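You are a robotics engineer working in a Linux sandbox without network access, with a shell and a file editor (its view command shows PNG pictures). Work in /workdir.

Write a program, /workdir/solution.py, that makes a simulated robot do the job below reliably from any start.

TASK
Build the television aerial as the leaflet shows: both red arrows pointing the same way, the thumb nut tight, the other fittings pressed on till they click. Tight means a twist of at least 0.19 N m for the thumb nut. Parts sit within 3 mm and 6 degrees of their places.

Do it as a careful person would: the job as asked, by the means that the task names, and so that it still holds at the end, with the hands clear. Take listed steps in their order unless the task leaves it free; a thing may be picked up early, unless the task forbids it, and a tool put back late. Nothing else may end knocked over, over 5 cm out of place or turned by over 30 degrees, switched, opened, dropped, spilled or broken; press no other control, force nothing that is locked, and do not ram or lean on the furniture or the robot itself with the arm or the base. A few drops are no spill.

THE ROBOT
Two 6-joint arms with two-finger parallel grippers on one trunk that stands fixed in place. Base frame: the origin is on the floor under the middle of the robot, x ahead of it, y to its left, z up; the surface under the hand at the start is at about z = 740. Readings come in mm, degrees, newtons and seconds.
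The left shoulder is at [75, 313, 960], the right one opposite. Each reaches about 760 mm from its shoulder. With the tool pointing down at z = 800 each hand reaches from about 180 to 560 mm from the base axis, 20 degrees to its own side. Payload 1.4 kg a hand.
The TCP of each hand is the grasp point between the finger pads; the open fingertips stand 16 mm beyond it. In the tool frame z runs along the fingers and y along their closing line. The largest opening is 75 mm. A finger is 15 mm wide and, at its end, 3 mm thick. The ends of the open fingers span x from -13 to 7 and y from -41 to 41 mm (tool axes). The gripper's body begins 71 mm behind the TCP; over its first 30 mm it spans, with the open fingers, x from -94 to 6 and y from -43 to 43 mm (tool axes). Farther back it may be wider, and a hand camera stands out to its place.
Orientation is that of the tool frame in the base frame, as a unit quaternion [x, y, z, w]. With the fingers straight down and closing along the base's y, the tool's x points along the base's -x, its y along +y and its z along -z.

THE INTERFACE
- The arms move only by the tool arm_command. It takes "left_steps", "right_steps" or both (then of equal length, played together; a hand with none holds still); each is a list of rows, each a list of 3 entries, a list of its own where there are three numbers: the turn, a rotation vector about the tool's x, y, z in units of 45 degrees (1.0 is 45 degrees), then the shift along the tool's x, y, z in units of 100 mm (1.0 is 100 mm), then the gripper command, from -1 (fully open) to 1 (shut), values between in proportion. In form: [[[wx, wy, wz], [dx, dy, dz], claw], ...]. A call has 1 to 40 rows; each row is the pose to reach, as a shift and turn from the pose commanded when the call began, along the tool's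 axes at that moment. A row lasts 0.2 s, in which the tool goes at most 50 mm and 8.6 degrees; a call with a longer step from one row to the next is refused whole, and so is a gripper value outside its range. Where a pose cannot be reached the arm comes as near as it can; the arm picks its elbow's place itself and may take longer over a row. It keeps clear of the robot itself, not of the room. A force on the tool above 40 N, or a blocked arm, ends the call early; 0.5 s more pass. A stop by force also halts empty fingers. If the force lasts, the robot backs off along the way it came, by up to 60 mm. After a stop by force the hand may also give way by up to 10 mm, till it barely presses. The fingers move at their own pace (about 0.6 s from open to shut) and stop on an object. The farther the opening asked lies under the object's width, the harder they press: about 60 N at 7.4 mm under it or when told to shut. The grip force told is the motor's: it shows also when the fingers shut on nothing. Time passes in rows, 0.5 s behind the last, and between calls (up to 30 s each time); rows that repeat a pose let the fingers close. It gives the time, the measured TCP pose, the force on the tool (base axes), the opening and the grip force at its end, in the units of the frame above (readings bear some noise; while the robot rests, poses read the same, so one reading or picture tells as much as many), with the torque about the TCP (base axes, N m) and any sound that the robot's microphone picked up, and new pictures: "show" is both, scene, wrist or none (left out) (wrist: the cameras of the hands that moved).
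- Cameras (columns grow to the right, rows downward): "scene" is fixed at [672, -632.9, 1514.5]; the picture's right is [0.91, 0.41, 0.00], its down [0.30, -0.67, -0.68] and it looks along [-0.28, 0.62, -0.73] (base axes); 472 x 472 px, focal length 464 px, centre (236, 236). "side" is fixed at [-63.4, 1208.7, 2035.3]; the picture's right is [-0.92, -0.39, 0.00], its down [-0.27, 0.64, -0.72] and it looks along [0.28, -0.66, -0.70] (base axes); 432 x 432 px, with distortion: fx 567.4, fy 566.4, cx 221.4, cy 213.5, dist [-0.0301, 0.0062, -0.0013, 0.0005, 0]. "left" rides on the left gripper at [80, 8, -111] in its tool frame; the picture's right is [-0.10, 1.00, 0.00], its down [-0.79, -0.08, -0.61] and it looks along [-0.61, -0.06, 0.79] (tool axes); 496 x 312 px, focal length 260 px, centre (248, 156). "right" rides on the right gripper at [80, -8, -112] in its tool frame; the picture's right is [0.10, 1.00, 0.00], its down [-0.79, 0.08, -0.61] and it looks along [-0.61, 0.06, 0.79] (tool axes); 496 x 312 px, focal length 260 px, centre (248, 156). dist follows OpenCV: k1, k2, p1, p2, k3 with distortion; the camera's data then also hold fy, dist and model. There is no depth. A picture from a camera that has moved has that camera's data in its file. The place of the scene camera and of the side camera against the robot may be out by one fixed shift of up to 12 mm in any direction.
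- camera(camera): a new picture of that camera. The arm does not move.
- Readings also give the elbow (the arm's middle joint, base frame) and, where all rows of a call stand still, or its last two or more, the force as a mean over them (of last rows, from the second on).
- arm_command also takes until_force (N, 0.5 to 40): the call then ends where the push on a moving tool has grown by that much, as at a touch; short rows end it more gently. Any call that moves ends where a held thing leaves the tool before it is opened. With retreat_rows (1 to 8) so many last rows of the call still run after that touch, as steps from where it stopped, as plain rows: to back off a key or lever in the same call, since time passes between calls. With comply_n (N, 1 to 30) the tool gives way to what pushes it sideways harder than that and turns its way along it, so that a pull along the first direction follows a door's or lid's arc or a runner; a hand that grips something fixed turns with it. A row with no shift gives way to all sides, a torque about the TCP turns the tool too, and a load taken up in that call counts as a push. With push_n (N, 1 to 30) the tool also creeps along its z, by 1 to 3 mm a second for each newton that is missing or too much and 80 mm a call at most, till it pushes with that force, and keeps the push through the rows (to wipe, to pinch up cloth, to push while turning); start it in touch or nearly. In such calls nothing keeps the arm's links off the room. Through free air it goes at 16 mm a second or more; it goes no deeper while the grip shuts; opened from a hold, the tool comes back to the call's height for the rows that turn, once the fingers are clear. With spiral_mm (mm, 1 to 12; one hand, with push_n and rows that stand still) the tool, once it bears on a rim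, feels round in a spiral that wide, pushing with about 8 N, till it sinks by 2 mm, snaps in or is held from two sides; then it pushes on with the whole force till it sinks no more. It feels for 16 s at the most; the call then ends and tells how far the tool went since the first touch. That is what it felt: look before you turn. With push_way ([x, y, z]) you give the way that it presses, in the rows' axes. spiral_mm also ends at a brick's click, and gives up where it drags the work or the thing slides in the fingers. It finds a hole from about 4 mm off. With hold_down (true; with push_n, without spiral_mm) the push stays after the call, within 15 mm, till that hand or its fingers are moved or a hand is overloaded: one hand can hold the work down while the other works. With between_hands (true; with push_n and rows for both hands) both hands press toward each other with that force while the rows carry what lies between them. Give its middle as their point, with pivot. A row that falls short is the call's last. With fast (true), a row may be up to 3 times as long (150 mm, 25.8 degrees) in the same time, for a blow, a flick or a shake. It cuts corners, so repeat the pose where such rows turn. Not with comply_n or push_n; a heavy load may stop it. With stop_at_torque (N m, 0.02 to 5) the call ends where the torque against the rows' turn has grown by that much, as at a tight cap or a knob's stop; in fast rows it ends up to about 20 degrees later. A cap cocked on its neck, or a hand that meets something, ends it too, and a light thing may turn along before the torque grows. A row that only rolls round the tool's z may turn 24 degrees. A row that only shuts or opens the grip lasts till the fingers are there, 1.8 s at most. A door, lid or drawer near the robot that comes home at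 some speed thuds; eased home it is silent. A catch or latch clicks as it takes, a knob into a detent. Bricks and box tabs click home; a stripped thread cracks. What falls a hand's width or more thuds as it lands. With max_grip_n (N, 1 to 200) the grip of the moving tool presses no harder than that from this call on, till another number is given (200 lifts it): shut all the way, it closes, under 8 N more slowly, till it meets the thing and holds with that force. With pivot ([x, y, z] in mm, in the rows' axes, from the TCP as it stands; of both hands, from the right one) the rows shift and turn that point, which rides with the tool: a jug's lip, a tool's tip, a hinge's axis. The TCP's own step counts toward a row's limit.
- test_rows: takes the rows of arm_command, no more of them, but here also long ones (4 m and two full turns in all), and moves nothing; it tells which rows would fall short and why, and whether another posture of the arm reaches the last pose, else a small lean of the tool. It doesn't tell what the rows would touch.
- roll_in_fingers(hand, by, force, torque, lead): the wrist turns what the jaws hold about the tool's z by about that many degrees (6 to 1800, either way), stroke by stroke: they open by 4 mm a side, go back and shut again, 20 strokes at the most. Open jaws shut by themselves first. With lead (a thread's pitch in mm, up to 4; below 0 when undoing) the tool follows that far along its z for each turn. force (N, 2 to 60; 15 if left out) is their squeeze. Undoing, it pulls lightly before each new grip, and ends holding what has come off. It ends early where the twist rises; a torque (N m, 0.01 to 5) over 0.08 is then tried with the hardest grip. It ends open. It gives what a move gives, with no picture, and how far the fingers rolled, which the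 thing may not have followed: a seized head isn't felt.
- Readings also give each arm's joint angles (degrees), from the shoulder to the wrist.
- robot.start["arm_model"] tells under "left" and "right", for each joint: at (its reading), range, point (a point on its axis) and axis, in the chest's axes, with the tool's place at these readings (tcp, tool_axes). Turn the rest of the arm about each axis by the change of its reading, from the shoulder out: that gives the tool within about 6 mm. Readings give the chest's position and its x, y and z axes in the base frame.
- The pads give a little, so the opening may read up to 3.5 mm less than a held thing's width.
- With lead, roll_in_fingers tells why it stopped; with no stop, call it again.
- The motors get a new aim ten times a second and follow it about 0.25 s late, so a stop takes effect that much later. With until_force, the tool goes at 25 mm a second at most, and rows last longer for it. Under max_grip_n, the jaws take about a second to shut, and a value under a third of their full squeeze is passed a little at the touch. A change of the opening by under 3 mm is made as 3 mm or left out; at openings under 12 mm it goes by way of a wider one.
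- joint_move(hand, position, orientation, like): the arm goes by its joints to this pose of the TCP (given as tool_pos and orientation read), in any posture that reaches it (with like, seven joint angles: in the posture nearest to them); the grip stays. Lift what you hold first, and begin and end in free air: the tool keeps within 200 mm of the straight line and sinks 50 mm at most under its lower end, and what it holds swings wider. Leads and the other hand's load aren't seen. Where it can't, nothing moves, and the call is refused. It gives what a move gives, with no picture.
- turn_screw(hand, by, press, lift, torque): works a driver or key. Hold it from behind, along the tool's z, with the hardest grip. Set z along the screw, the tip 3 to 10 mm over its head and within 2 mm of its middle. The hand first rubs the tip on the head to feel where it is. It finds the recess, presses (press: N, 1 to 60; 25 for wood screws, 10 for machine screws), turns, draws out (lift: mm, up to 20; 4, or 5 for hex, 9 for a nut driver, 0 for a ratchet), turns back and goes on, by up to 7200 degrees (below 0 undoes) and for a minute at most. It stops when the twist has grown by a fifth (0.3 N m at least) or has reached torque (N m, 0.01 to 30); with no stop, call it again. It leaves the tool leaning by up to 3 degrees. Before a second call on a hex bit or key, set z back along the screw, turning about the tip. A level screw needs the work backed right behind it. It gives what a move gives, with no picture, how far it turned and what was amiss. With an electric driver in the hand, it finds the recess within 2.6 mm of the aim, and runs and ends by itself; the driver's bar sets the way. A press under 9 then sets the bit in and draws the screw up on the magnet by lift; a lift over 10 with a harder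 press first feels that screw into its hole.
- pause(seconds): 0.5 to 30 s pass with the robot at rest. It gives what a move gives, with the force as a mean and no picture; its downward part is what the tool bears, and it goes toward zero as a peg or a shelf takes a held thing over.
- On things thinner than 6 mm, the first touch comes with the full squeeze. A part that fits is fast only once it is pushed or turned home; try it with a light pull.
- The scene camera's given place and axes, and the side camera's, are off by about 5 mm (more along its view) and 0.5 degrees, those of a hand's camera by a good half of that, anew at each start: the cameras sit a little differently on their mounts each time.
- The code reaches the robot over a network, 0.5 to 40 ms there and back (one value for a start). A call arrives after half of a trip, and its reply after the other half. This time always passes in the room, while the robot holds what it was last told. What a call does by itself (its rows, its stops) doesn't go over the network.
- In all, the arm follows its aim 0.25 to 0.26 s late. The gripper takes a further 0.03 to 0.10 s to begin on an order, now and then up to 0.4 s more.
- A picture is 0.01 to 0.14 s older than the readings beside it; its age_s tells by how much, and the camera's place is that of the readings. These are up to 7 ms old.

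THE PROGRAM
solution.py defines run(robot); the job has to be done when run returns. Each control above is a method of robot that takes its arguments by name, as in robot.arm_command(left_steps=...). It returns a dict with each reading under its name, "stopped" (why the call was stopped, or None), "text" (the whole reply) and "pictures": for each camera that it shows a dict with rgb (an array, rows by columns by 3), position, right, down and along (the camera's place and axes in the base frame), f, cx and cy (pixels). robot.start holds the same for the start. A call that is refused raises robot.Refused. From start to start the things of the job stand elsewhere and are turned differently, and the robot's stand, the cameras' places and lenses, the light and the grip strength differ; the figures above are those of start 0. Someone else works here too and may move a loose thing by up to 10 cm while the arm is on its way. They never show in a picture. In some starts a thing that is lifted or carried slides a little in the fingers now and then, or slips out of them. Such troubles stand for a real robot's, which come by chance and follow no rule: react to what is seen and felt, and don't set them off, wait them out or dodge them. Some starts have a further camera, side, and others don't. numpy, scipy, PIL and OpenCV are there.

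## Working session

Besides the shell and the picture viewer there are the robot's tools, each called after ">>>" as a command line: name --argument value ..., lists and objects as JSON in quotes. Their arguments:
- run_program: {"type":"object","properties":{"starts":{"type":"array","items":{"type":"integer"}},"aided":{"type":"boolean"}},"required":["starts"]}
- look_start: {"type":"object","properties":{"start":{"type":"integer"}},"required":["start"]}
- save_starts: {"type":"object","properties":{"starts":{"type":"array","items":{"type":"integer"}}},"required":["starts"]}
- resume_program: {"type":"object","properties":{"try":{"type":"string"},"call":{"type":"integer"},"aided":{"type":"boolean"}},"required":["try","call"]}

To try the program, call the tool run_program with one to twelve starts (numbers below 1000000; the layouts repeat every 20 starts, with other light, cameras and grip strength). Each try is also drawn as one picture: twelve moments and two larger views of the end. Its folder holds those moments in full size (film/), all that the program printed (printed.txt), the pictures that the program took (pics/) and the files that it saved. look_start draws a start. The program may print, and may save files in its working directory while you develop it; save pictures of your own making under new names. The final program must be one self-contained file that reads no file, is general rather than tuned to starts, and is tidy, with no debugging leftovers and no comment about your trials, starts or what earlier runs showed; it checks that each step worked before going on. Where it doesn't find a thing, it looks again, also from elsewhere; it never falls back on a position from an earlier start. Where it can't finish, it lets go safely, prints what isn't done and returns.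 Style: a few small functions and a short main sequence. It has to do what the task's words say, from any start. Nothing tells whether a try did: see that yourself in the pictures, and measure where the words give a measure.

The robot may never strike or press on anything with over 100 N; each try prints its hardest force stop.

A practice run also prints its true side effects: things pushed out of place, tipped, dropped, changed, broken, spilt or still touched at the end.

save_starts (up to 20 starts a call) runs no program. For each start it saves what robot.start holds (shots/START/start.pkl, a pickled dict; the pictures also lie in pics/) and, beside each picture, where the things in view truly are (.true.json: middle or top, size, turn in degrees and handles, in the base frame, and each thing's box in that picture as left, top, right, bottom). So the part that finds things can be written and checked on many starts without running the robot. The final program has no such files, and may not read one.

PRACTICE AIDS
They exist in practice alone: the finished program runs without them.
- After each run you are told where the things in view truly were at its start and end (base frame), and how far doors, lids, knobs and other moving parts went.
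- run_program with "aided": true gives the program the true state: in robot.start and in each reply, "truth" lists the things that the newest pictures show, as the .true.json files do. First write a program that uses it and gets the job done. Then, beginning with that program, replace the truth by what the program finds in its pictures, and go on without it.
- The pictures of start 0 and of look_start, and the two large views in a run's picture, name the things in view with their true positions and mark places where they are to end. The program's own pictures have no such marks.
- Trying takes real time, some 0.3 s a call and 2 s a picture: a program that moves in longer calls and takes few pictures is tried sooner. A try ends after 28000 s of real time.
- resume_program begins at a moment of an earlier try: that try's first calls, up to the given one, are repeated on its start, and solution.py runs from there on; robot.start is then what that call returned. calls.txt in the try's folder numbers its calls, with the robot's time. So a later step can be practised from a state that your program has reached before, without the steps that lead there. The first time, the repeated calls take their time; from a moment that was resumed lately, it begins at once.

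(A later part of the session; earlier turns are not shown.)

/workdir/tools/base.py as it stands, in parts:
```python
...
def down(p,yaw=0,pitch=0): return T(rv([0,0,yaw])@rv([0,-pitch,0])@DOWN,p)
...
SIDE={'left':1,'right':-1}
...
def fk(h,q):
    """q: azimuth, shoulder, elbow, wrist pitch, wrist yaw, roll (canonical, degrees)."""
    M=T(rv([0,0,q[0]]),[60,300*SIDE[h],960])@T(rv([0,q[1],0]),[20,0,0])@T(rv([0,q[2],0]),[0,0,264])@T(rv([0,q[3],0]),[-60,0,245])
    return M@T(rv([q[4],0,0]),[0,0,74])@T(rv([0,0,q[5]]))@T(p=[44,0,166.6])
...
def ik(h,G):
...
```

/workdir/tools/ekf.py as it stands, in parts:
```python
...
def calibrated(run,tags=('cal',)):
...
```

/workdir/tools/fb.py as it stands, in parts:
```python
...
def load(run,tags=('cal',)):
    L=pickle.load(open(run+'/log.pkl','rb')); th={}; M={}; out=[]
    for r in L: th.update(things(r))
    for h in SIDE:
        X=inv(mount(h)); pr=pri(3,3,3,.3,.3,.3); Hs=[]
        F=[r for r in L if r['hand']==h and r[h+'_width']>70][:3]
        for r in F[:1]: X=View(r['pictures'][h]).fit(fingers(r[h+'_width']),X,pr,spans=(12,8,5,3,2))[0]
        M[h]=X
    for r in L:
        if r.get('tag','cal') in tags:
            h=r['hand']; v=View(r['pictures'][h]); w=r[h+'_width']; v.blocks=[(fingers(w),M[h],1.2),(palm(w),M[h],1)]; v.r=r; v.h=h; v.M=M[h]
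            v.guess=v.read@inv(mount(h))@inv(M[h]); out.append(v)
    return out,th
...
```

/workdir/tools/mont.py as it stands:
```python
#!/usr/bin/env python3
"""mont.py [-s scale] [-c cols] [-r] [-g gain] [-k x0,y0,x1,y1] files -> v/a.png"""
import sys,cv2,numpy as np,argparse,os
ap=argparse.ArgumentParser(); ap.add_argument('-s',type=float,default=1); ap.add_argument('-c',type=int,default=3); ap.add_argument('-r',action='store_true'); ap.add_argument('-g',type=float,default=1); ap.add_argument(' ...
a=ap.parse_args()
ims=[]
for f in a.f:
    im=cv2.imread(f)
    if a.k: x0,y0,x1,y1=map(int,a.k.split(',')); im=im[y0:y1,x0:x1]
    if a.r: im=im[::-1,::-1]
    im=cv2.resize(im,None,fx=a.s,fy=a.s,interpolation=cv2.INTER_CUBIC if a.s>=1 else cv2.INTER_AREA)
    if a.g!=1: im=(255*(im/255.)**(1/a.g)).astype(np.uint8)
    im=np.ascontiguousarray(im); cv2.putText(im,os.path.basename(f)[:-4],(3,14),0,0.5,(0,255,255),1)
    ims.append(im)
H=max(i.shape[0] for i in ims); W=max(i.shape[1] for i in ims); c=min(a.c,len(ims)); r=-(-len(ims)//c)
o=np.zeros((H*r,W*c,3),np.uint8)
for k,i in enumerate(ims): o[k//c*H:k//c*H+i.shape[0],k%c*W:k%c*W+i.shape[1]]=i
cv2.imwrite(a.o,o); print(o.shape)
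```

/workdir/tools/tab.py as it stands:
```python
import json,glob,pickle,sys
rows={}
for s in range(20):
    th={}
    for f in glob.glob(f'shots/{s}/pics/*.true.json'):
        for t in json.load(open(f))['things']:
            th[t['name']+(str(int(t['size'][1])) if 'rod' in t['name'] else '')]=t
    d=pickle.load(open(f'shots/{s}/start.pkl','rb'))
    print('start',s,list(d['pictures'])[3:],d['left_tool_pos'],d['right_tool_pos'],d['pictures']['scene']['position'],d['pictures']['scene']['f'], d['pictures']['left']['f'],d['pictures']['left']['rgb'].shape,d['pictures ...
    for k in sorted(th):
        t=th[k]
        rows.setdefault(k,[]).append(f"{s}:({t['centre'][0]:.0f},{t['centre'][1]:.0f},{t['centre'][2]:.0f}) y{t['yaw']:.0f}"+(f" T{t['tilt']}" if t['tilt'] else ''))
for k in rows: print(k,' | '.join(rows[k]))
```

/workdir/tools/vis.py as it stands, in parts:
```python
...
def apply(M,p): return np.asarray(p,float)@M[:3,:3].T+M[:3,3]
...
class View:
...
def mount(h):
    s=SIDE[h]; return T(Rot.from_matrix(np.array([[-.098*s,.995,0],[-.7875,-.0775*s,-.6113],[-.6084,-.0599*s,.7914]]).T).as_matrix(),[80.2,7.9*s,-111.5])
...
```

View /workdir/start0/pics/000_scene.png

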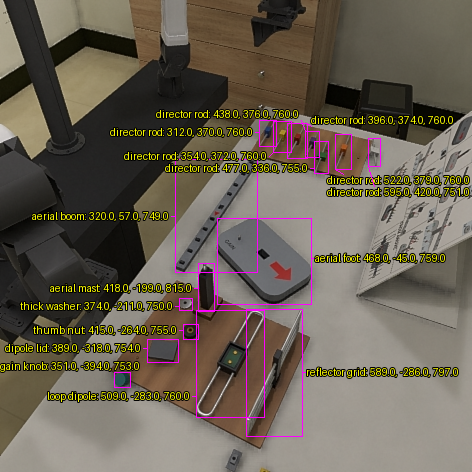

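View /workdir/start0/pics/000_side.png

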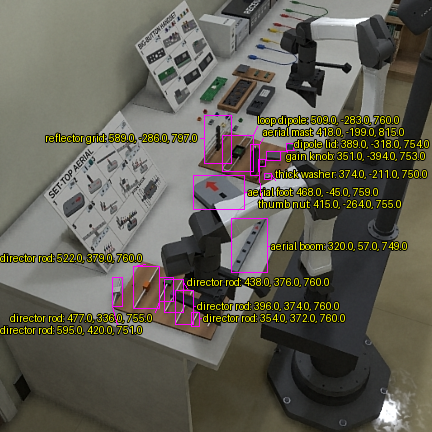

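```bash
cd /workdir; python tools/tab.py | tail -16 | sed 's/, /,/g'; ls runs/00[345]*/pics | head -80 | tr '\n' ' '
```

```text
aerial boom 0:(320,57,749) y-90 | 1:(358,112,749) y-82 | 2:(321,117,749) y-91 | 3:(214,-3,749) y-93 | 4:(222,107,749) y-89 | 5:(267,8,749) y-87 | 6:(264,116,749) y-86 | 7:(321,-43,749) y-89 | 8:(209,40,749) y87 | 9:(223,26,749) y-94 | 10:(216,19,749) y-82 | 11:(339,58,749) y-86 | 12:(263,53,749) y-90 | 13:(304,-61,749) y-88 | 14:(328,63,749) y-82 | 15:(362,15,749) y-94 | 16:(308,110,749) y-86 | 17:(313,-39,749) y-91 | 18:(213,18,749) y-94 | 19:(203,-40,749) y-85
aerial foot 0:(468,-45,759) y-29 | 1:(505,102,759) y85 | 2:(509,52,759) y-76 | 3:(379,-1,759) y125 | 4:(387,46,759) y-133 | 5:(456,-41,759) y-52 | 6:(452,180,759) y176 | 7:(487,31,759) y67 | 8:(359,86,759) y57 | 9:(389,62,759) y48 | 10:(360,-71,759) y80 | 11:(476,138,759) y-88 | 12:(452,12,759) y57 | 13:(510,-6,759) y57 | 14:(493,110,759) y110 | 15:(563,53,759) y75 | 16:(503,110,759) y68 | 17:(478,-79,759) y-126 | 18:(380,-18,759) y-36 | 19:(377,52,759) y4
aerial mast 0:(418,-199,815) y-92 | 1:(439,-143,815) y-90 | 2:(385,-140,815) y-91 | 3:(280,-248,815) y-90 | 4:(280,-148,815) y-90 | 5:(330,-248,815) y-90 | 6:(346,-139,815) y-91 | 7:(380,-298,815) y-90 | 8:(280,-198,815) y-90 | 9:(288,-243,815) y-89 | 10:(280,-248,815) y-90 | 11:(380,-198,815) y-90 | 12:(314,-192,815) y-91 | 13:(395,-345,815) y-89 | 14:(376,-200,815) y-91 | 15:(462,-241,815) y-90 | 16:(380,-148,815) y-90 | 17:(380,-298,815) y-90 | 18:(285,-250,815) y-92 | 19:(280,-298,815) y-90
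dipole lid 0:(389,-318,754) y106 | 1:(449,-263,754) y0 | 2:(393,-260,754) y-1 | 3:(314,-319,754) y106 | 4:(322,-190,754) y177 | 5:(325,-322,754) y171 | 6:(376,-234,754) y-124 | 7:(397,-442,754) y10 | 8:(311,-267,754) y-135 | 9:(307,-386,754) y107 | 10:(316,-369,754) y-67 | 11:(390,-318,754) y0 | 12:(350,-311,754) y85 | 13:(407,-464,754) y1 | 14:(384,-320,754) y-1 | 15:(452,-349,754) y171 | 16:(372,-292,754) y-92 | 17:(353,-438,754) y-152 | 18:(316,-368,754) y140 | 19:(323,-377,754) y-178
director rod111 0:(595,420,751) y4 T73 | 1:(653,455,748) y-50 T90 | 2:(574,381,755) y166 T90 | 3:(464,325,760) y-6 | 4:(500,420,747) y14 T90 | 5:(540,338,755) y-5 T90 | 6:(535,502,751) y-27 T69 | 7:(611,360,747) y-141 T90 | 8:(469,405,751) y2 T68 | 9:(464,332,760) y-3 | 10:(491,377,748) y-20 T92 | 11:(651,437,747) y-45 T90 | 12:(506,390,755) y3 T90 | 13:(589,236,752) y0 T111 | 14:(574,447,755) y-58 T90 | 15:(616,280,755) y15 T90 | 16:(596,457,748) y42 T90 | 17:(578,292,760) y3 | 18:(443,339,760) y-3 | 19:(461,265,760) y-5
director rod121 0:(438,376,760) y2 | 1:(489,456,760) y0 | 2:(443,426,760) y2 | 3:(338,338,760) y-6 | 4:(342,417,760) y-2 | 5:(396,323,760) y-5 | 6:(377,430,760) y1 | 7:(435,291,760) y-8 | 8:(315,352,760) y2 | 9:(425,353,755) y169 T90 | 10:(327,330,760) y-2 | 11:(430,386,760) y6 | 12:(361,382,760) y-3 | 13:(435,249,760) y0 | 14:(441,394,760) y-1 | 15:(488,323,760) y1 | 16:(433,438,760) y-2 | 17:(453,286,760) y3 | 18:(318,347,760) y-3 | 19:(337,253,755) y167 T90
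director rod131 0:(312,370,760) y2 | 1:(363,456,760) y0 | 2:(317,422,760) y2 | 3:(213,352,760) y-6 | 4:(216,422,760) y-2 | 5:(232,367,747) y-3 T90 | 6:(251,427,760) y1 | 7:(289,334,753) y172 T125 | 8:(189,347,760) y2 | 9:(206,383,755) y44 T90 | 10:(201,335,760) y-2 | 11:(305,373,760) y6 | 12:(235,388,760) y-3 | 13:(309,250,760) y0 | 14:(315,396,760) y-1 | 15:(352,338,755) y11 T90 | 16:(307,441,760) y-2 | 17:(295,255,751) y173 T110 | 18:(192,354,760) y-3 | 19:(195,316,755) y179 T90
director rod141 0:(477,336,755) y4 T90 | 1:(531,456,760) y0 | 2:(480,442,755) y24 T90 | 3:(380,334,760) y-6 | 4:(374,401,755) y-6 T90 | 5:(438,320,760) y-5 | 6:(419,431,760) y1 | 7:(477,286,760) y-8 | 8:(357,353,760) y2 | 9:(380,337,760) y-3 | 10:(369,328,760) y-2 | 11:(472,390,760) y6 | 12:(403,379,760) y-3 | 13:(477,249,760) y0 | 14:(483,394,760) y-1 | 15:(516,379,755) y4 T90 | 16:(475,437,760) y-2 | 17:(495,288,760) y3 | 18:(360,344,760) y-3 | 19:(377,273,760) y-5
director rod151 0:(354,372,760) y2 | 1:(405,456,760) y0 | 2:(359,423,760) y2 | 3:(257,300,755) y170 T90 | 4:(263,461,755) y173 T90 | 5:(313,331,760) y-5 | 6:(293,428,760) y1 | 7:(362,349,755) y178 T90 | 8:(231,349,760) y2 | 9:(255,343,760) y-3 | 10:(243,333,760) y-2 | 11:(346,377,760) y6 | 12:(277,386,760) y-3 | 13:(351,249,760) y0 | 14:(357,396,760) y-1 | 15:(404,321,760) y1 | 16:(349,440,760) y-2 | 17:(371,311,755) y6 T90 | 18:(234,352,760) y-3 | 19:(252,285,760) y-5
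director rod161 0:(522,379,760) y2 | 1:(573,455,760) y0 | 2:(527,428,760) y2 | 3:(422,330,760) y-6 | 4:(426,413,760) y-2 | 5:(480,316,760) y-5 | 6:(461,432,760) y1 | 7:(519,280,760) y-8 | 8:(399,355,760) y2 | 9:(491,325,752) y-4 T117 | 10:(411,327,760) y-2 | 11:(514,395,760) y6 | 12:(445,377,760) y-3 | 13:(519,249,760) y0 | 14:(525,393,760) y-1 | 15:(646,400,751) y59 T112 | 16:(517,436,760) y-2 | 17:(548,253,755) y6 T90 | 18:(402,342,760) y-3 | 19:(419,269,760) y-5
director rod171 0:(396,374,760) y2 | 1:(449,437,755) y180 T90 | 2:(401,425,760) y2 | 3:(297,343,760) y-6 | 4:(306,474,755) y6 T90 | 5:(355,327,760) y-5 | 6:(335,429,760) y1 | 7:(394,297,760) y-8 | 8:(273,350,760) y2 | 9:(296,341,760) y-3 | 10:(285,332,760) y-2 | 11:(388,382,760) y6 | 12:(319,384,760) y-3 | 13:(393,249,760) y0 | 14:(399,395,760) y-1 | 15:(446,322,760) y1 | 16:(391,439,760) y-2 | 17:(411,284,760) y3 | 18:(276,349,760) y-3 | 19:(294,281,760) y-5
gain knob 0:(351,-394,753) y-172 T32 | 1:(369,-130,756) y-44 | 2:(423,-345,748) y-151 | 3:(324,-226,756) y103 | 4:(208,-356,748) y-52 | 5:(254,-211,753) y-2 T33 | 6:(340,-351,752) y90 T90 | 7:(270,-463,752) y94 T90 | 8:(181,-364,752) y-156 T26 | 9:(197,-447,748) y7 | 10:(219,-321,756) y-83 | 11:(358,-370,756) y-152 | 12:(325,-374,756) y153 | 13:(306,-379,756) y133 | 14:(281,-392,753) y50 T33 | 15:(488,-404,756) y6 | 16:(296,-215,756) y-123 | 17:(308,-288,756) y116 | 18:(423,-256,756) y-92 | 19:(186,-267,753) y148 T34
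loop dipole 0:(509,-283,760) y-2 | 1:(534,-223,760) y0 | 2:(479,-221,760) y-1 | 3:(375,-328,760) y0 | 4:(375,-228,760) y0 | 5:(420,-296,760) y165 | 6:(440,-221,760) y-1 | 7:(467,-420,760) y176 | 8:(375,-278,760) y0 | 9:(384,-322,760) y1 | 10:(375,-328,760) y0 | 11:(475,-278,760) y0 | 12:(407,-274,760) y-1 | 13:(490,-478,760) y17 | 14:(493,-271,760) y177 | 15:(557,-320,760) y0 | 16:(475,-228,760) y0 | 17:(475,-378,760) y0 | 18:(377,-333,760) y-2 | 19:(375,-378,760) y0
reflector grid 0:(589,-286,797) y-2 | 1:(614,-224,797) y0 | 2:(559,-222,797) y-1 | 3:(455,-328,797) y0 | 4:(455,-228,797) y0 | 5:(505,-328,797) y0 | 6:(520,-223,797) y-1 | 7:(555,-378,797) y0 | 8:(455,-278,797) y0 | 9:(464,-321,797) y1 | 10:(455,-328,797) y0 | 11:(555,-278,797) y0 | 12:(487,-276,797) y-1 | 13:(571,-421,797) y1 | 14:(550,-283,797) y-1 | 15:(637,-320,797) y0 | 16:(555,-228,797) y0 | 17:(555,-378,797) y0 | 18:(457,-335,797) y-2 | 19:(455,-378,797) y0
thick washer 0:(374,-211,750) y-1 | 1:(379,-173,750) y90 | 2:(336,-275,750) y162 | 3:(220,-278,750) y90 | 4:(220,-178,750) y90 | 5:(334,-392,750) y133 | 6:(286,-168,750) y89 | 7:(345,-400,750) y76 | 8:(276,-338,750) y105 | 9:(315,-284,750) y101 | 10:(307,-312,750) y25 | 11:(378,-241,750) y108 | 12:(286,-279,750) y88 | 13:(379,-395,750) y71 | 14:(326,-308,750) y-56 | 15:(475,-289,750) y37 | 16:(426,-217,750) y-159 | 17:(421,-309,750) y-175 | 18:(235,-388,750) y91 | 19:(229,-344,750) y-172
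thumb nut 0:(415,-264,755) y-33 | 1:(379,-233,755) y90 | 2:(369,-201,755) y-33 | 3:(220,-338,755) y90 | 4:(220,-238,755) y90 | 5:(270,-338,755) y90 | 6:(284,-228,755) y89 | 7:(409,-346,755) y-14 | 8:(220,-288,755) y90 | 9:(255,-306,755) y127 | 10:(221,-268,755) y36 | 11:(339,-324,755) y-76 | 12:(343,-248,755) y-1 | 13:(336,-436,755) y91 | 14:(428,-217,755) y-145 | 15:(402,-331,755) y90 | 16:(360,-235,755) y-55 | 17:(400,-360,755) y95 | 18:(222,-337,755) y88 | 19:(274,-373,755) y77
runs/003_start0/pics: 000_left.json 000_left.png 000_right.json 000_right.png 000_scene.json 000_scene.png 000_side.json 000_side.png 002_left.json 002_left.png 003_left.json 003_left.png 004_left.json 004_left.png 006_left.json 006_left.png 007_left.json 007_left.png 008_left.json 008_left.png 009_left.json 009_left.png 011_left.json 011_left.png 012_left.json 012_left.png 013_left.json 013_left.png 014_left.json 014_left.png 016_left.json 016_left.png  runs/004_start4/pics: 000_left.json 000_left.png 000_right.json 000_right.png 000_scene.json 000_scene.png 000_side.json 000_side.png 002_left.json 002_left.png 003_left.json 003_left.png 005_left.json 005_left.png 006_left.json 006_left.png 007_left.json 007_left.png 008_left.json 008_left.png 010_left.json 010_left.png 011_left.json 011_left.png 012_left.json 012_left.png  runs/005_start4/pics: 000_left.json 000_left.png 000_right.json 000_right.png 000_scene.json 000_scene.png 000_side.json 000_side.png 003_left.json 003_left.png 007_left.json 007_left.png 011_left.json 011_left.png 015_left.json 015_left.png 019_left.json 
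```

```bash
cd /workdir; ls runs/005_start4/pics/*.png | tr '\n' ' '; ls runs/004_start4/pics/*.png | tr '\n' ' '; ls v; python - <<'E'
import pickle,numpy as np
L=pickle.load(open('runs/005_start4/log.pkl','rb'))
for i,r in enumerate(L):
    h=r.get('hand'); print(i,h,list(r['pictures']),r.get(h+'_tool_pos'),r.get(h+'_width'), [k for k in r if k not in ('pictures',) and not k.startswith(('left','right'))])
E
```

```text
runs/005_start4/pics/000_left.png runs/005_start4/pics/000_right.png runs/005_start4/pics/000_scene.png runs/005_start4/pics/000_side.png runs/005_start4/pics/003_left.png runs/005_start4/pics/007_left.png runs/005_start4/pics/011_left.png runs/005_start4/pics/015_left.png runs/005_start4/pics/019_left.png runs/005_start4/pics/022_left.png runs/005_start4/pics/026_left.png runs/005_start4/pics/030_left.png runs/005_start4/pics/034_left.png runs/005_start4/pics/037_left.png runs/005_start4/pics/041_left.png runs/005_start4/pics/046_right.png runs/005_start4/pics/050_right.png runs/005_start4/pics/054_right.png runs/005_start4/pics/057_right.png runs/005_start4/pics/061_right.png runs/005_start4/pics/065_right.png runs/005_start4/pics/069_right.png runs/005_start4/pics/072_right.png runs/005_start4/pics/076_right.png runs/005_start4/pics/080_right.png runs/004_start4/pics/000_left.png runs/004_start4/pics/000_right.png runs/004_start4/pics/000_scene.png runs/004_start4/pics/000_side.png runs/004_start4/pics/002_left.png runs/004_start4/pics/003_left.png runs/004_start4/pics/005_left.png runs/004_start4/pics/006_left.png runs/004_start4/pics/007_left.png runs/004_start4/pics/008_left.png runs/004_start4/pics/010_left.png runs/004_start4/pics/011_left.png runs/004_start4/pics/012_left.png a.png
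all.png
b.png
fb.pkl
mean_left.png
mean_right.png
s0_left.png
s0_right.png
s0_scene.png
s0_side.png
0 left ['left'] [408.4, 32.4, 812.7] 74.9 ['stopped', 'text', 't', 'chest position', 'chest axes', 'truth', 'name', 'hand']
1 left ['left'] [439.8, 86.6, 811.1] 74.9 ['stopped', 'text', 't', 'chest position', 'chest axes', 'truth', 'name', 'hand']
2 left ['left'] [247.2, 106.7, 801.5] 74.9 ['stopped', 'text', 't', 'chest position', 'chest axes', 'truth', 'name', 'hand']
3 left ['left'] [226.0, 82.1, 809.2] 74.9 ['stopped', 'text', 't', 'chest position', 'chest axes', 'truth', 'name', 'hand']
4 left ['left'] [248.9, 246.9, 810.7] 74.9 ['stopped', 'text', 't', 'chest position', 'chest axes', 'truth', 'name', 'hand']
5 left ['left'] [242.1, 423.1, 817.9] 74.9 ['stopped', 'text', 't', 'chest position', 'chest axes', 'truth', 'name', 'hand']
6 left ['left'] [288.9, 463.9, 807.8] 74.9 ['stopped', 'text', 't', 'chest position', 'chest axes', 'truth', 'name', 'hand']
7 left ['left'] [397.9, 402.5, 808.4] 74.9 ['stopped', 'text', 't', 'chest position', 'chest axes', 'truth', 'name', 'hand']
8 left ['left'] [384.1, 422.8, 809.2] 74.9 ['stopped', 'text', 't', 'chest position', 'chest axes', 'truth', 'name', 'hand']
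9 left ['left'] [474.8, 429.8, 797.6] 74.9 ['stopped', 'text', 't', 'chest position', 'chest axes', 'truth', 'name', 'hand']
10 left ['left'] [407.4, 368.9, 818.4] 74.9 ['stopped', 'text', 't', 'chest position', 'chest axes', 'truth', 'name', 'hand']
11 right ['right'] [304.8, -146.3, 917.3] 74.9 ['stopped', 'text', 't', 'chest position', 'chest axes', 'truth', 'name', 'hand']
12 right ['right'] [283.5, -124.6, 916.4] 74.9 ['stopped', 'text', 't', 'chest position', 'chest axes', 'truth', 'name', 'hand']
13 right ['right'] [244.5, -237.1, 797.7] 74.9 ['stopped', 'text', 't', 'chest position', 'chest axes', 'truth', 'name', 'hand']
14 right ['right'] [232.0, -357.0, 791.8] 74.9 ['stopped', 'text', 't', 'chest position', 'chest axes', 'truth', 'name', 'hand']
15 right ['right'] [344.8, -202.2, 830.8] 74.9 ['stopped', 'text', 't', 'chest position', 'chest axes', 'truth', 'name', 'hand']
16 right ['right'] [396.3, -240.9, 812.7] 74.9 ['stopped', 'text', 't', 'chest position', 'chest axes', 'truth', 'name', 'hand']
17 right ['right'] [379.8, -201.1, 811.7] 74.9 ['stopped', 'text', 't', 'chest position', 'chest axes', 'truth', 'name', 'hand']
18 right ['right'] [481.0, -226.7, 873.8] 74.9 ['stopped', 'text', 't', 'chest position', 'chest axes', 'truth', 'name', 'hand']
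19 right ['right'] [463.3, -205.1, 871.0] 74.9 ['stopped', 'text', 't', 'chest position', 'chest axes', 'truth', 'name', 'hand']
20 right ['right'] [443.8, -205.6, 872.5] 74.9 ['stopped', 'text', 't', 'chest position', 'chest axes', 'truth', 'name', 'hand']
```

```bash
cd /workdir; P=runs/005_start4/pics; python tools/mont.py -c 3 -r -g 1.4 $P/026_left.png $P/030_left.png $P/034_left.png $P/046_right.png $P/054_right.png $P/057_right.png $P/061_right.png $P/065_right.png $P/069_right.png $P/072_right.png $P/076_right.png $P/080_right.png
```

```text
(1248, 1488, 3)
```

View /workdir/v/a.png

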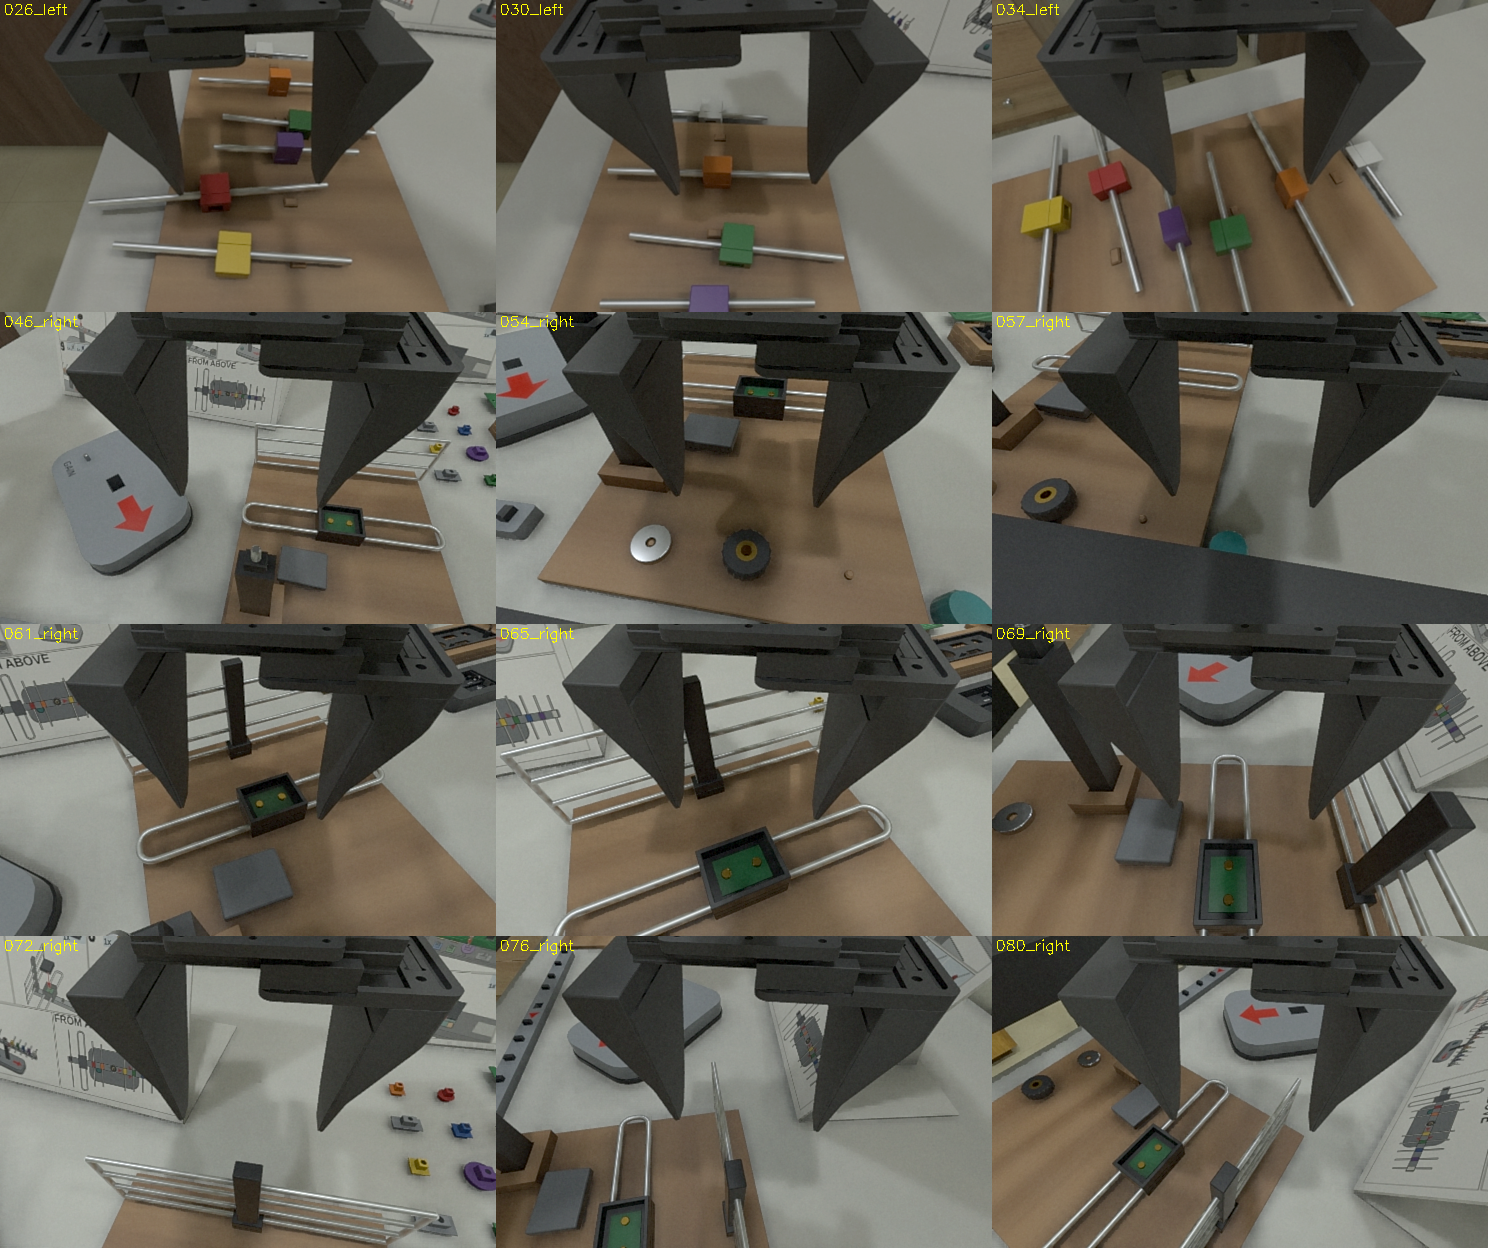

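```bash
cd /workdir/tools; sed -i "s/r\['hand'\]==h and r\[h+'_width'\]>70/r['hand']==h and r.get(h+'_width',0)>70/; s/w=r\[h+'_width'\]; v.blocks/w=r.get(h+'_width',75); v.blocks/" fb.py
cat > /tmp/h.py <<'E'
import sys; sys.path.insert(0,'/workdir/tools')
from ekf import *
np.set_printoptions(precision=2,suppress=True,linewidth=160)
V,th,dq,O,R=calibrated('/workdir/runs/007_start6',('cal','hand','knob'))
print(dq,len(R))
H=[v for v in V if v.r['tag']=='hand']
ims=[]
for v,(yaw,c) in zip(H,((0,-1),(0,1),(90,-1),(90,1),(-90,1))):
    G=down([380,150,878],yaw,0); tool=fk('left',ik('left',G)+dq['left'])
    a,b=np.meshgrid(np.arange(-130,150,.8),np.arange(-260,40,.8))
    P=np.stack([a,0*a,b],-1) if yaw==0 else np.stack([0*a-(0 if yaw>0 else 0),a,b],-1)
    uv=v.px(apply(inv(v.cam)@tool,P)); im=cv2.remap(v.rgb[:,:,::-1].copy(),uv.astype('f4'),None,cv2.INTER_CUBIC)
    im=(255*(im/255.)**(1/1.8)).astype(np.uint8)
    for k in range(-120,150,20): cv2.line(im,(int((k+130)/.8),0),(int((k+130)/.8),6 if k else 400),(0,255,255)); cv2.putText(im,str(k),(int((k+130)/.8)-8,16),0,.28,(0,255,255))
    for k in range(-240,40,20): cv2.line(im,(0,int((k+260)/.8)),(6 if k else 400,int((k+260)/.8)),(0,255,255)); cv2.putText(im,str(k),(8,int((k+260)/.8)+3),0,.28,(0,255,255))
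    ims.append(im); print(apply(inv(tool),v.cam[:3,3]))
ims.append(ims[0]*0)
cv2.imwrite('/workdir/v/a.png',cv2.resize(np.vstack([np.hstack(ims[:3]),np.hstack(ims[3:])]),None,fx=1.3,fy=1.3))
E
python /tmp/h.py
```

```text
{'left': array([ 0.26, -0.79,  0.03, -0.86,  0.94,  1.78]), 'right': array([-0.61, -0.2 , -0.75,  2.09,  0.87, -3.39])} 6
[  56.16 -356.68 -122.49]
[  56.16 -356.68 -122.49]
[ 355.34   54.77 -121.96]
[ 355.34   54.77 -121.96]
[-355.13  -57.3  -121.9 ]
```

View /workdir/v/a.png

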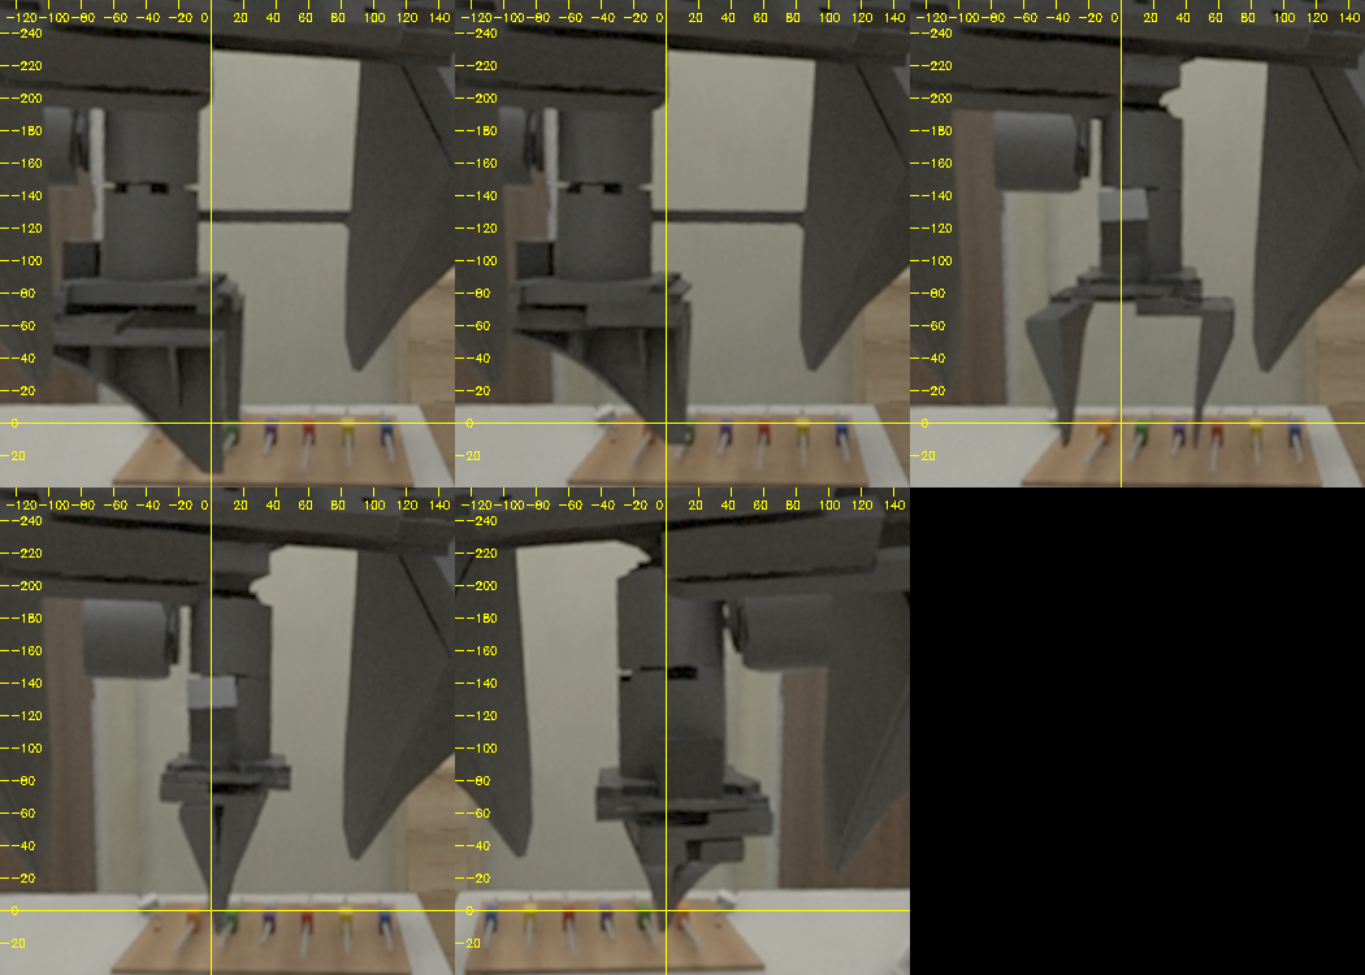

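```bash
cat > /tmp/h.py <<'E'
import sys; sys.path.insert(0,'/workdir/tools')
from ekf import *
np.set_printoptions(precision=2,suppress=True,linewidth=160)
for run in ('006_start4','006_start2','007_start6'):
    L=pickle.load(open(f'/workdir/runs/{run}/log.pkl','rb'))
    for h in SIDE:
        prev=None; rows=[]
        for r in L:
            if r['hand']!=h or 'cmd' not in r or h+'_width' not in r: continue
            qc=ik(h,r['cmd']); qr=ik(h,View(r['pictures'][h]).read@inv(mount(h)))
            if prev is not None and np.abs(qc-prev).max()>1: rows.append(np.r_[qc-prev,qr-qc,qc])
            prev=qc
        A=np.array(rows); print(run,h,len(A))
        if run=='006_start4' and h=='left':
            for a in A: print(a[:6].round(0),a[6:12],a[12:].round(0))
        for j in range(6):
            k=np.abs(A[:,j])>3; p=A[k&(A[:,j]>0),6+j]; m=A[k&(A[:,j]<0),6+j]
            print('  j',j,'up %.2f±%.2f down %.2f±%.2f'%(p.mean(),p.std(),m.mean(),m.std()),end=';')
        print()
print(L[3]['text'])
E
python /tmp/h.py 2>&1 | grep -v Warn
```

```text
  print('  j',j,'up %.2f±%.2f down %.2f±%.2f'%(p.mean(),p.std(),m.mean(),m.std()),end=';')
  ret = ret.dtype.type(ret / rcount)
  ret = _var(a, axis=axis, dtype=dtype, out=out, ddof=ddof,
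  arrmean = um.true_divide(arrmean, div, out=arrmean,
  ret = ret.dtype.type(ret / rcount)
006_start4 left 22
[-25.  -6.  23. -18.   2.  51.] [ 0.02  0.33 -0.16  0.08 -0.11 -0.09] [-46.   7. 121.  31.  -4.  32.]
[  0.  20. -45.  44.  -1. -97.] [ 0.04 -0.36  0.33 -0.31  0.09  0.04] [-45.  27.  76.  76.  -5. -65.]
[ -1.  11. -14.   5.  -9.  45.] [ 0.12 -0.01 -0.01 -0.11  0.32 -0.52] [-46.  37.  62.  80. -15. -21.]
[-12. -41.  64. -49.  -7. -24.] [-0.12 -0.07  0.16  0.1  -0.2  -0.17] [-58.  -4. 126.  32. -21. -44.]
[  7.  35. -49.  40.   3. -46.] [-0.15 -0.38  0.57 -0.49 -0.15  0.06] [-51.  31.  77.  71. -18. -91.]
[ 26.   1.  13. -22.  26.  65.] [-0.23  0.13 -0.51  0.1  -0.14 -0.34] [-25.  32.  90.  50.   8. -25.]
[-10.  22. -41.  32.  -9. -46.] [ 0.18 -0.31  0.37 -0.27  0.37  0.3 ] [-35.  54.  49.  82.  -1. -72.]
[  1. -21.  38. -27.  -7.   5.] [-0.45  0.21 -0.55  0.24 -0.15 -0.78] [-34.  33.  87.  54.  -7. -66.]
[-16.   9. -27.  22.  -4. 106.] [ 0.1   0.16 -0.56  0.35  0.27 -0.24] [-50.  42.  60.  76. -11.  39.]
[ 14.  -9.  22. -20.  23. -13.] [-0.18  0.21  0.12 -0.14 -0.07  0.16] [-36.  33.  82.  57.  12.  26.]
[ -1.  -5.   9.   0. -21. -78.] [0.02 0.28 0.07 0.1  0.13 0.02] [-37.  28.  91.  57.  -9. -52.]
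[-13.  -8.   7.  -4.   7.  84.] [-0.02  0.33  0.06 -0.3  -0.1  -0.36] [-50.  20.  97.  53.  -2.  32.]
[  -7.   -4.    5.    3.  -29. -115.] [ 0.12  0.42 -0.18  0.08  0.23  0.23] [-57.  16. 102.  55. -31. -83.]
[ 43. -16.  21. -10.  66. 158.] [-0.2  -0.06  0.13 -0.23 -0.26 -0.63] [-14.   0. 123.  45.  35.  75.]
[-27.  23. -40.  24. -40. -86.] [ 0.05  0.18 -0.63  0.29  0.22  0.18] [-41.  23.  82.  68.  -5. -11.]
[  6. -10.  29. -23.   0. -45.] [-0.23  0.08 -0.02  0.04 -0.22 -0.19] [-35.  13. 111.  45.  -5. -56.]
[-15.   6. -10.   2. -18. -31.] [ 0.03 -0.43  0.66 -0.3   0.3  -0.16] [-50.  20. 101.  47. -23. -87.]
[ 18.   1.  -2.  12.  39. 193.] [-0.02 -0.21  0.22 -0.41  0.14 -0.24] [-32.  21.  99.  60.  15. 106.]
[  -4.   -6.    6.  -13.   -7. -121.] [ 0.08  0.14  0.24 -0.28  0.1   0.02] [-37.  15. 105.  46.   8. -15.]
[ 10.  19. -18.   5.   1.   1.] [ 0.05 -0.07 -0.11 -0.1  -0.14  0.08] [-27.  34.  87.  51.  10. -14.]
[-38.  -1. -14.  29. -34. -58.] [-0.06 -0.08  1.16 -0.84 -0.    0.21] [-65.  33.  73.  80. -25. -72.]
[ 32. -21.  27. -20.  42. 140.] [ 0.13  0.36 -0.16 -0.    0.27  0.02] [-33.  12. 100.  59.  18.  68.]
  j 0 up -0.10±0.13 down 0.04±0.08;  j 1 up -0.15±0.23 down 0.20±0.16;  j 2 up -0.07±0.24 down 0.20±0.55;  j 3 up -0.21±0.35 down -0.04±0.18;  j 4 up -0.04±0.17 down 0.15±0.18;  j 5 up -0.35±0.24 down 0.06±0.16;
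006_start4 right 22
  j 0 up -0.02±0.10 down 0.18±0.11;  j 1 up -0.23±0.23 down 0.34±0.17;  j 2 up -0.06±0.24 down 0.22±0.36;  j 3 up -0.08±0.22 down 0.10±0.19;  j 4 up -0.11±0.15 down 0.25±0.14;  j 5 up -0.08±0.12 down 0.25±0.14;
006_start2 left 22
  j 0 up -0.13±0.09 down -0.01±0.14;  j 1 up -0.24±0.46 down 0.40±0.34;  j 2 up -0.18±0.49 down 0.23±0.85;  j 3 up -0.27±0.45 down -0.07±0.28;  j 4 up -0.24±0.12 down 0.09±0.10;  j 5 up -0.32±0.14 down 0.06±0.20;
006_start2 right 22
  j 0 up -0.12±0.08 down 0.03±0.13;  j 1 up -0.89±0.62 down 0.07±0.24;  j 2 up 0.25±0.56 down 1.63±1.13;  j 3 up -0.88±0.53 down -0.22±0.32;  j 4 up -0.06±0.11 down 0.24±0.19;  j 5 up -0.11±0.14 down 0.13±0.12;
007_start6 left 4
  j 0 up -0.23±0.10 down 0.11±0.00;  j 1 up -0.43±0.01 down -0.11±0.13;  j 2 up -0.02±0.18 down 0.25±0.09;  j 3 up -0.13±0.09 down nan±nan;  j 4 up -0.11±0.04 down 0.45±0.00;  j 5 up -0.26±0.17 down 0.06±0.00;
007_start6 right 8
  j 0 up -0.04±0.06 down -0.07±0.10;  j 1 up -0.19±0.13 down 0.23±0.17;  j 2 up -0.08±0.19 down 0.24±0.18;  j 3 up -0.14±0.21 down 0.12±0.27;  j 4 up -0.29±0.09 down -0.09±0.17;  j 5 up -0.07±0.09 down -0.17±0.14;
t: 14.3
left_tool_pos: [452.7, 180.3, 899.2]
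left_orientation: [-0.256, 0.967, 0.0, 0.002]
left_ft_force: [0.7, 0.8, 0.4]
left_torque: [0.01, -0.01, -0.02]
left_width: 75.0
left_gripper_force: 0.0
left_joint angles: [12.8, 40.0, 0.0, 68.8, 70.9, 90.1, 42.5]
left_elbow: [245.0, 258.0, 1162.0]
right_tool_pos: [300.1, -380.4, 959.3]
right_orientation: [0.003, 0.996, 0.001, 0.086]
right_ft_force: [-0.8, 0.8, 0.0]
right_torque: [-0.03, 0.02, -0.04]
right_width: 75.0
right_gripper_force: 0.2
right_joint angles: [-17.6, -3.5, 0.0, 111.8, 62.3, 87.0, -17.1]
right_elbow: [64.0, -300.9, 1224.1]
left joints allow a turn about the tool's z of: [170.0, -70.0]
chest position: [-0.1, -0.1, 960.0]
chest axes: [[1.0, 0.0, 0.0], [0.0, 1.0, 0.0], [0.0, 0.0, 1.0]]
```

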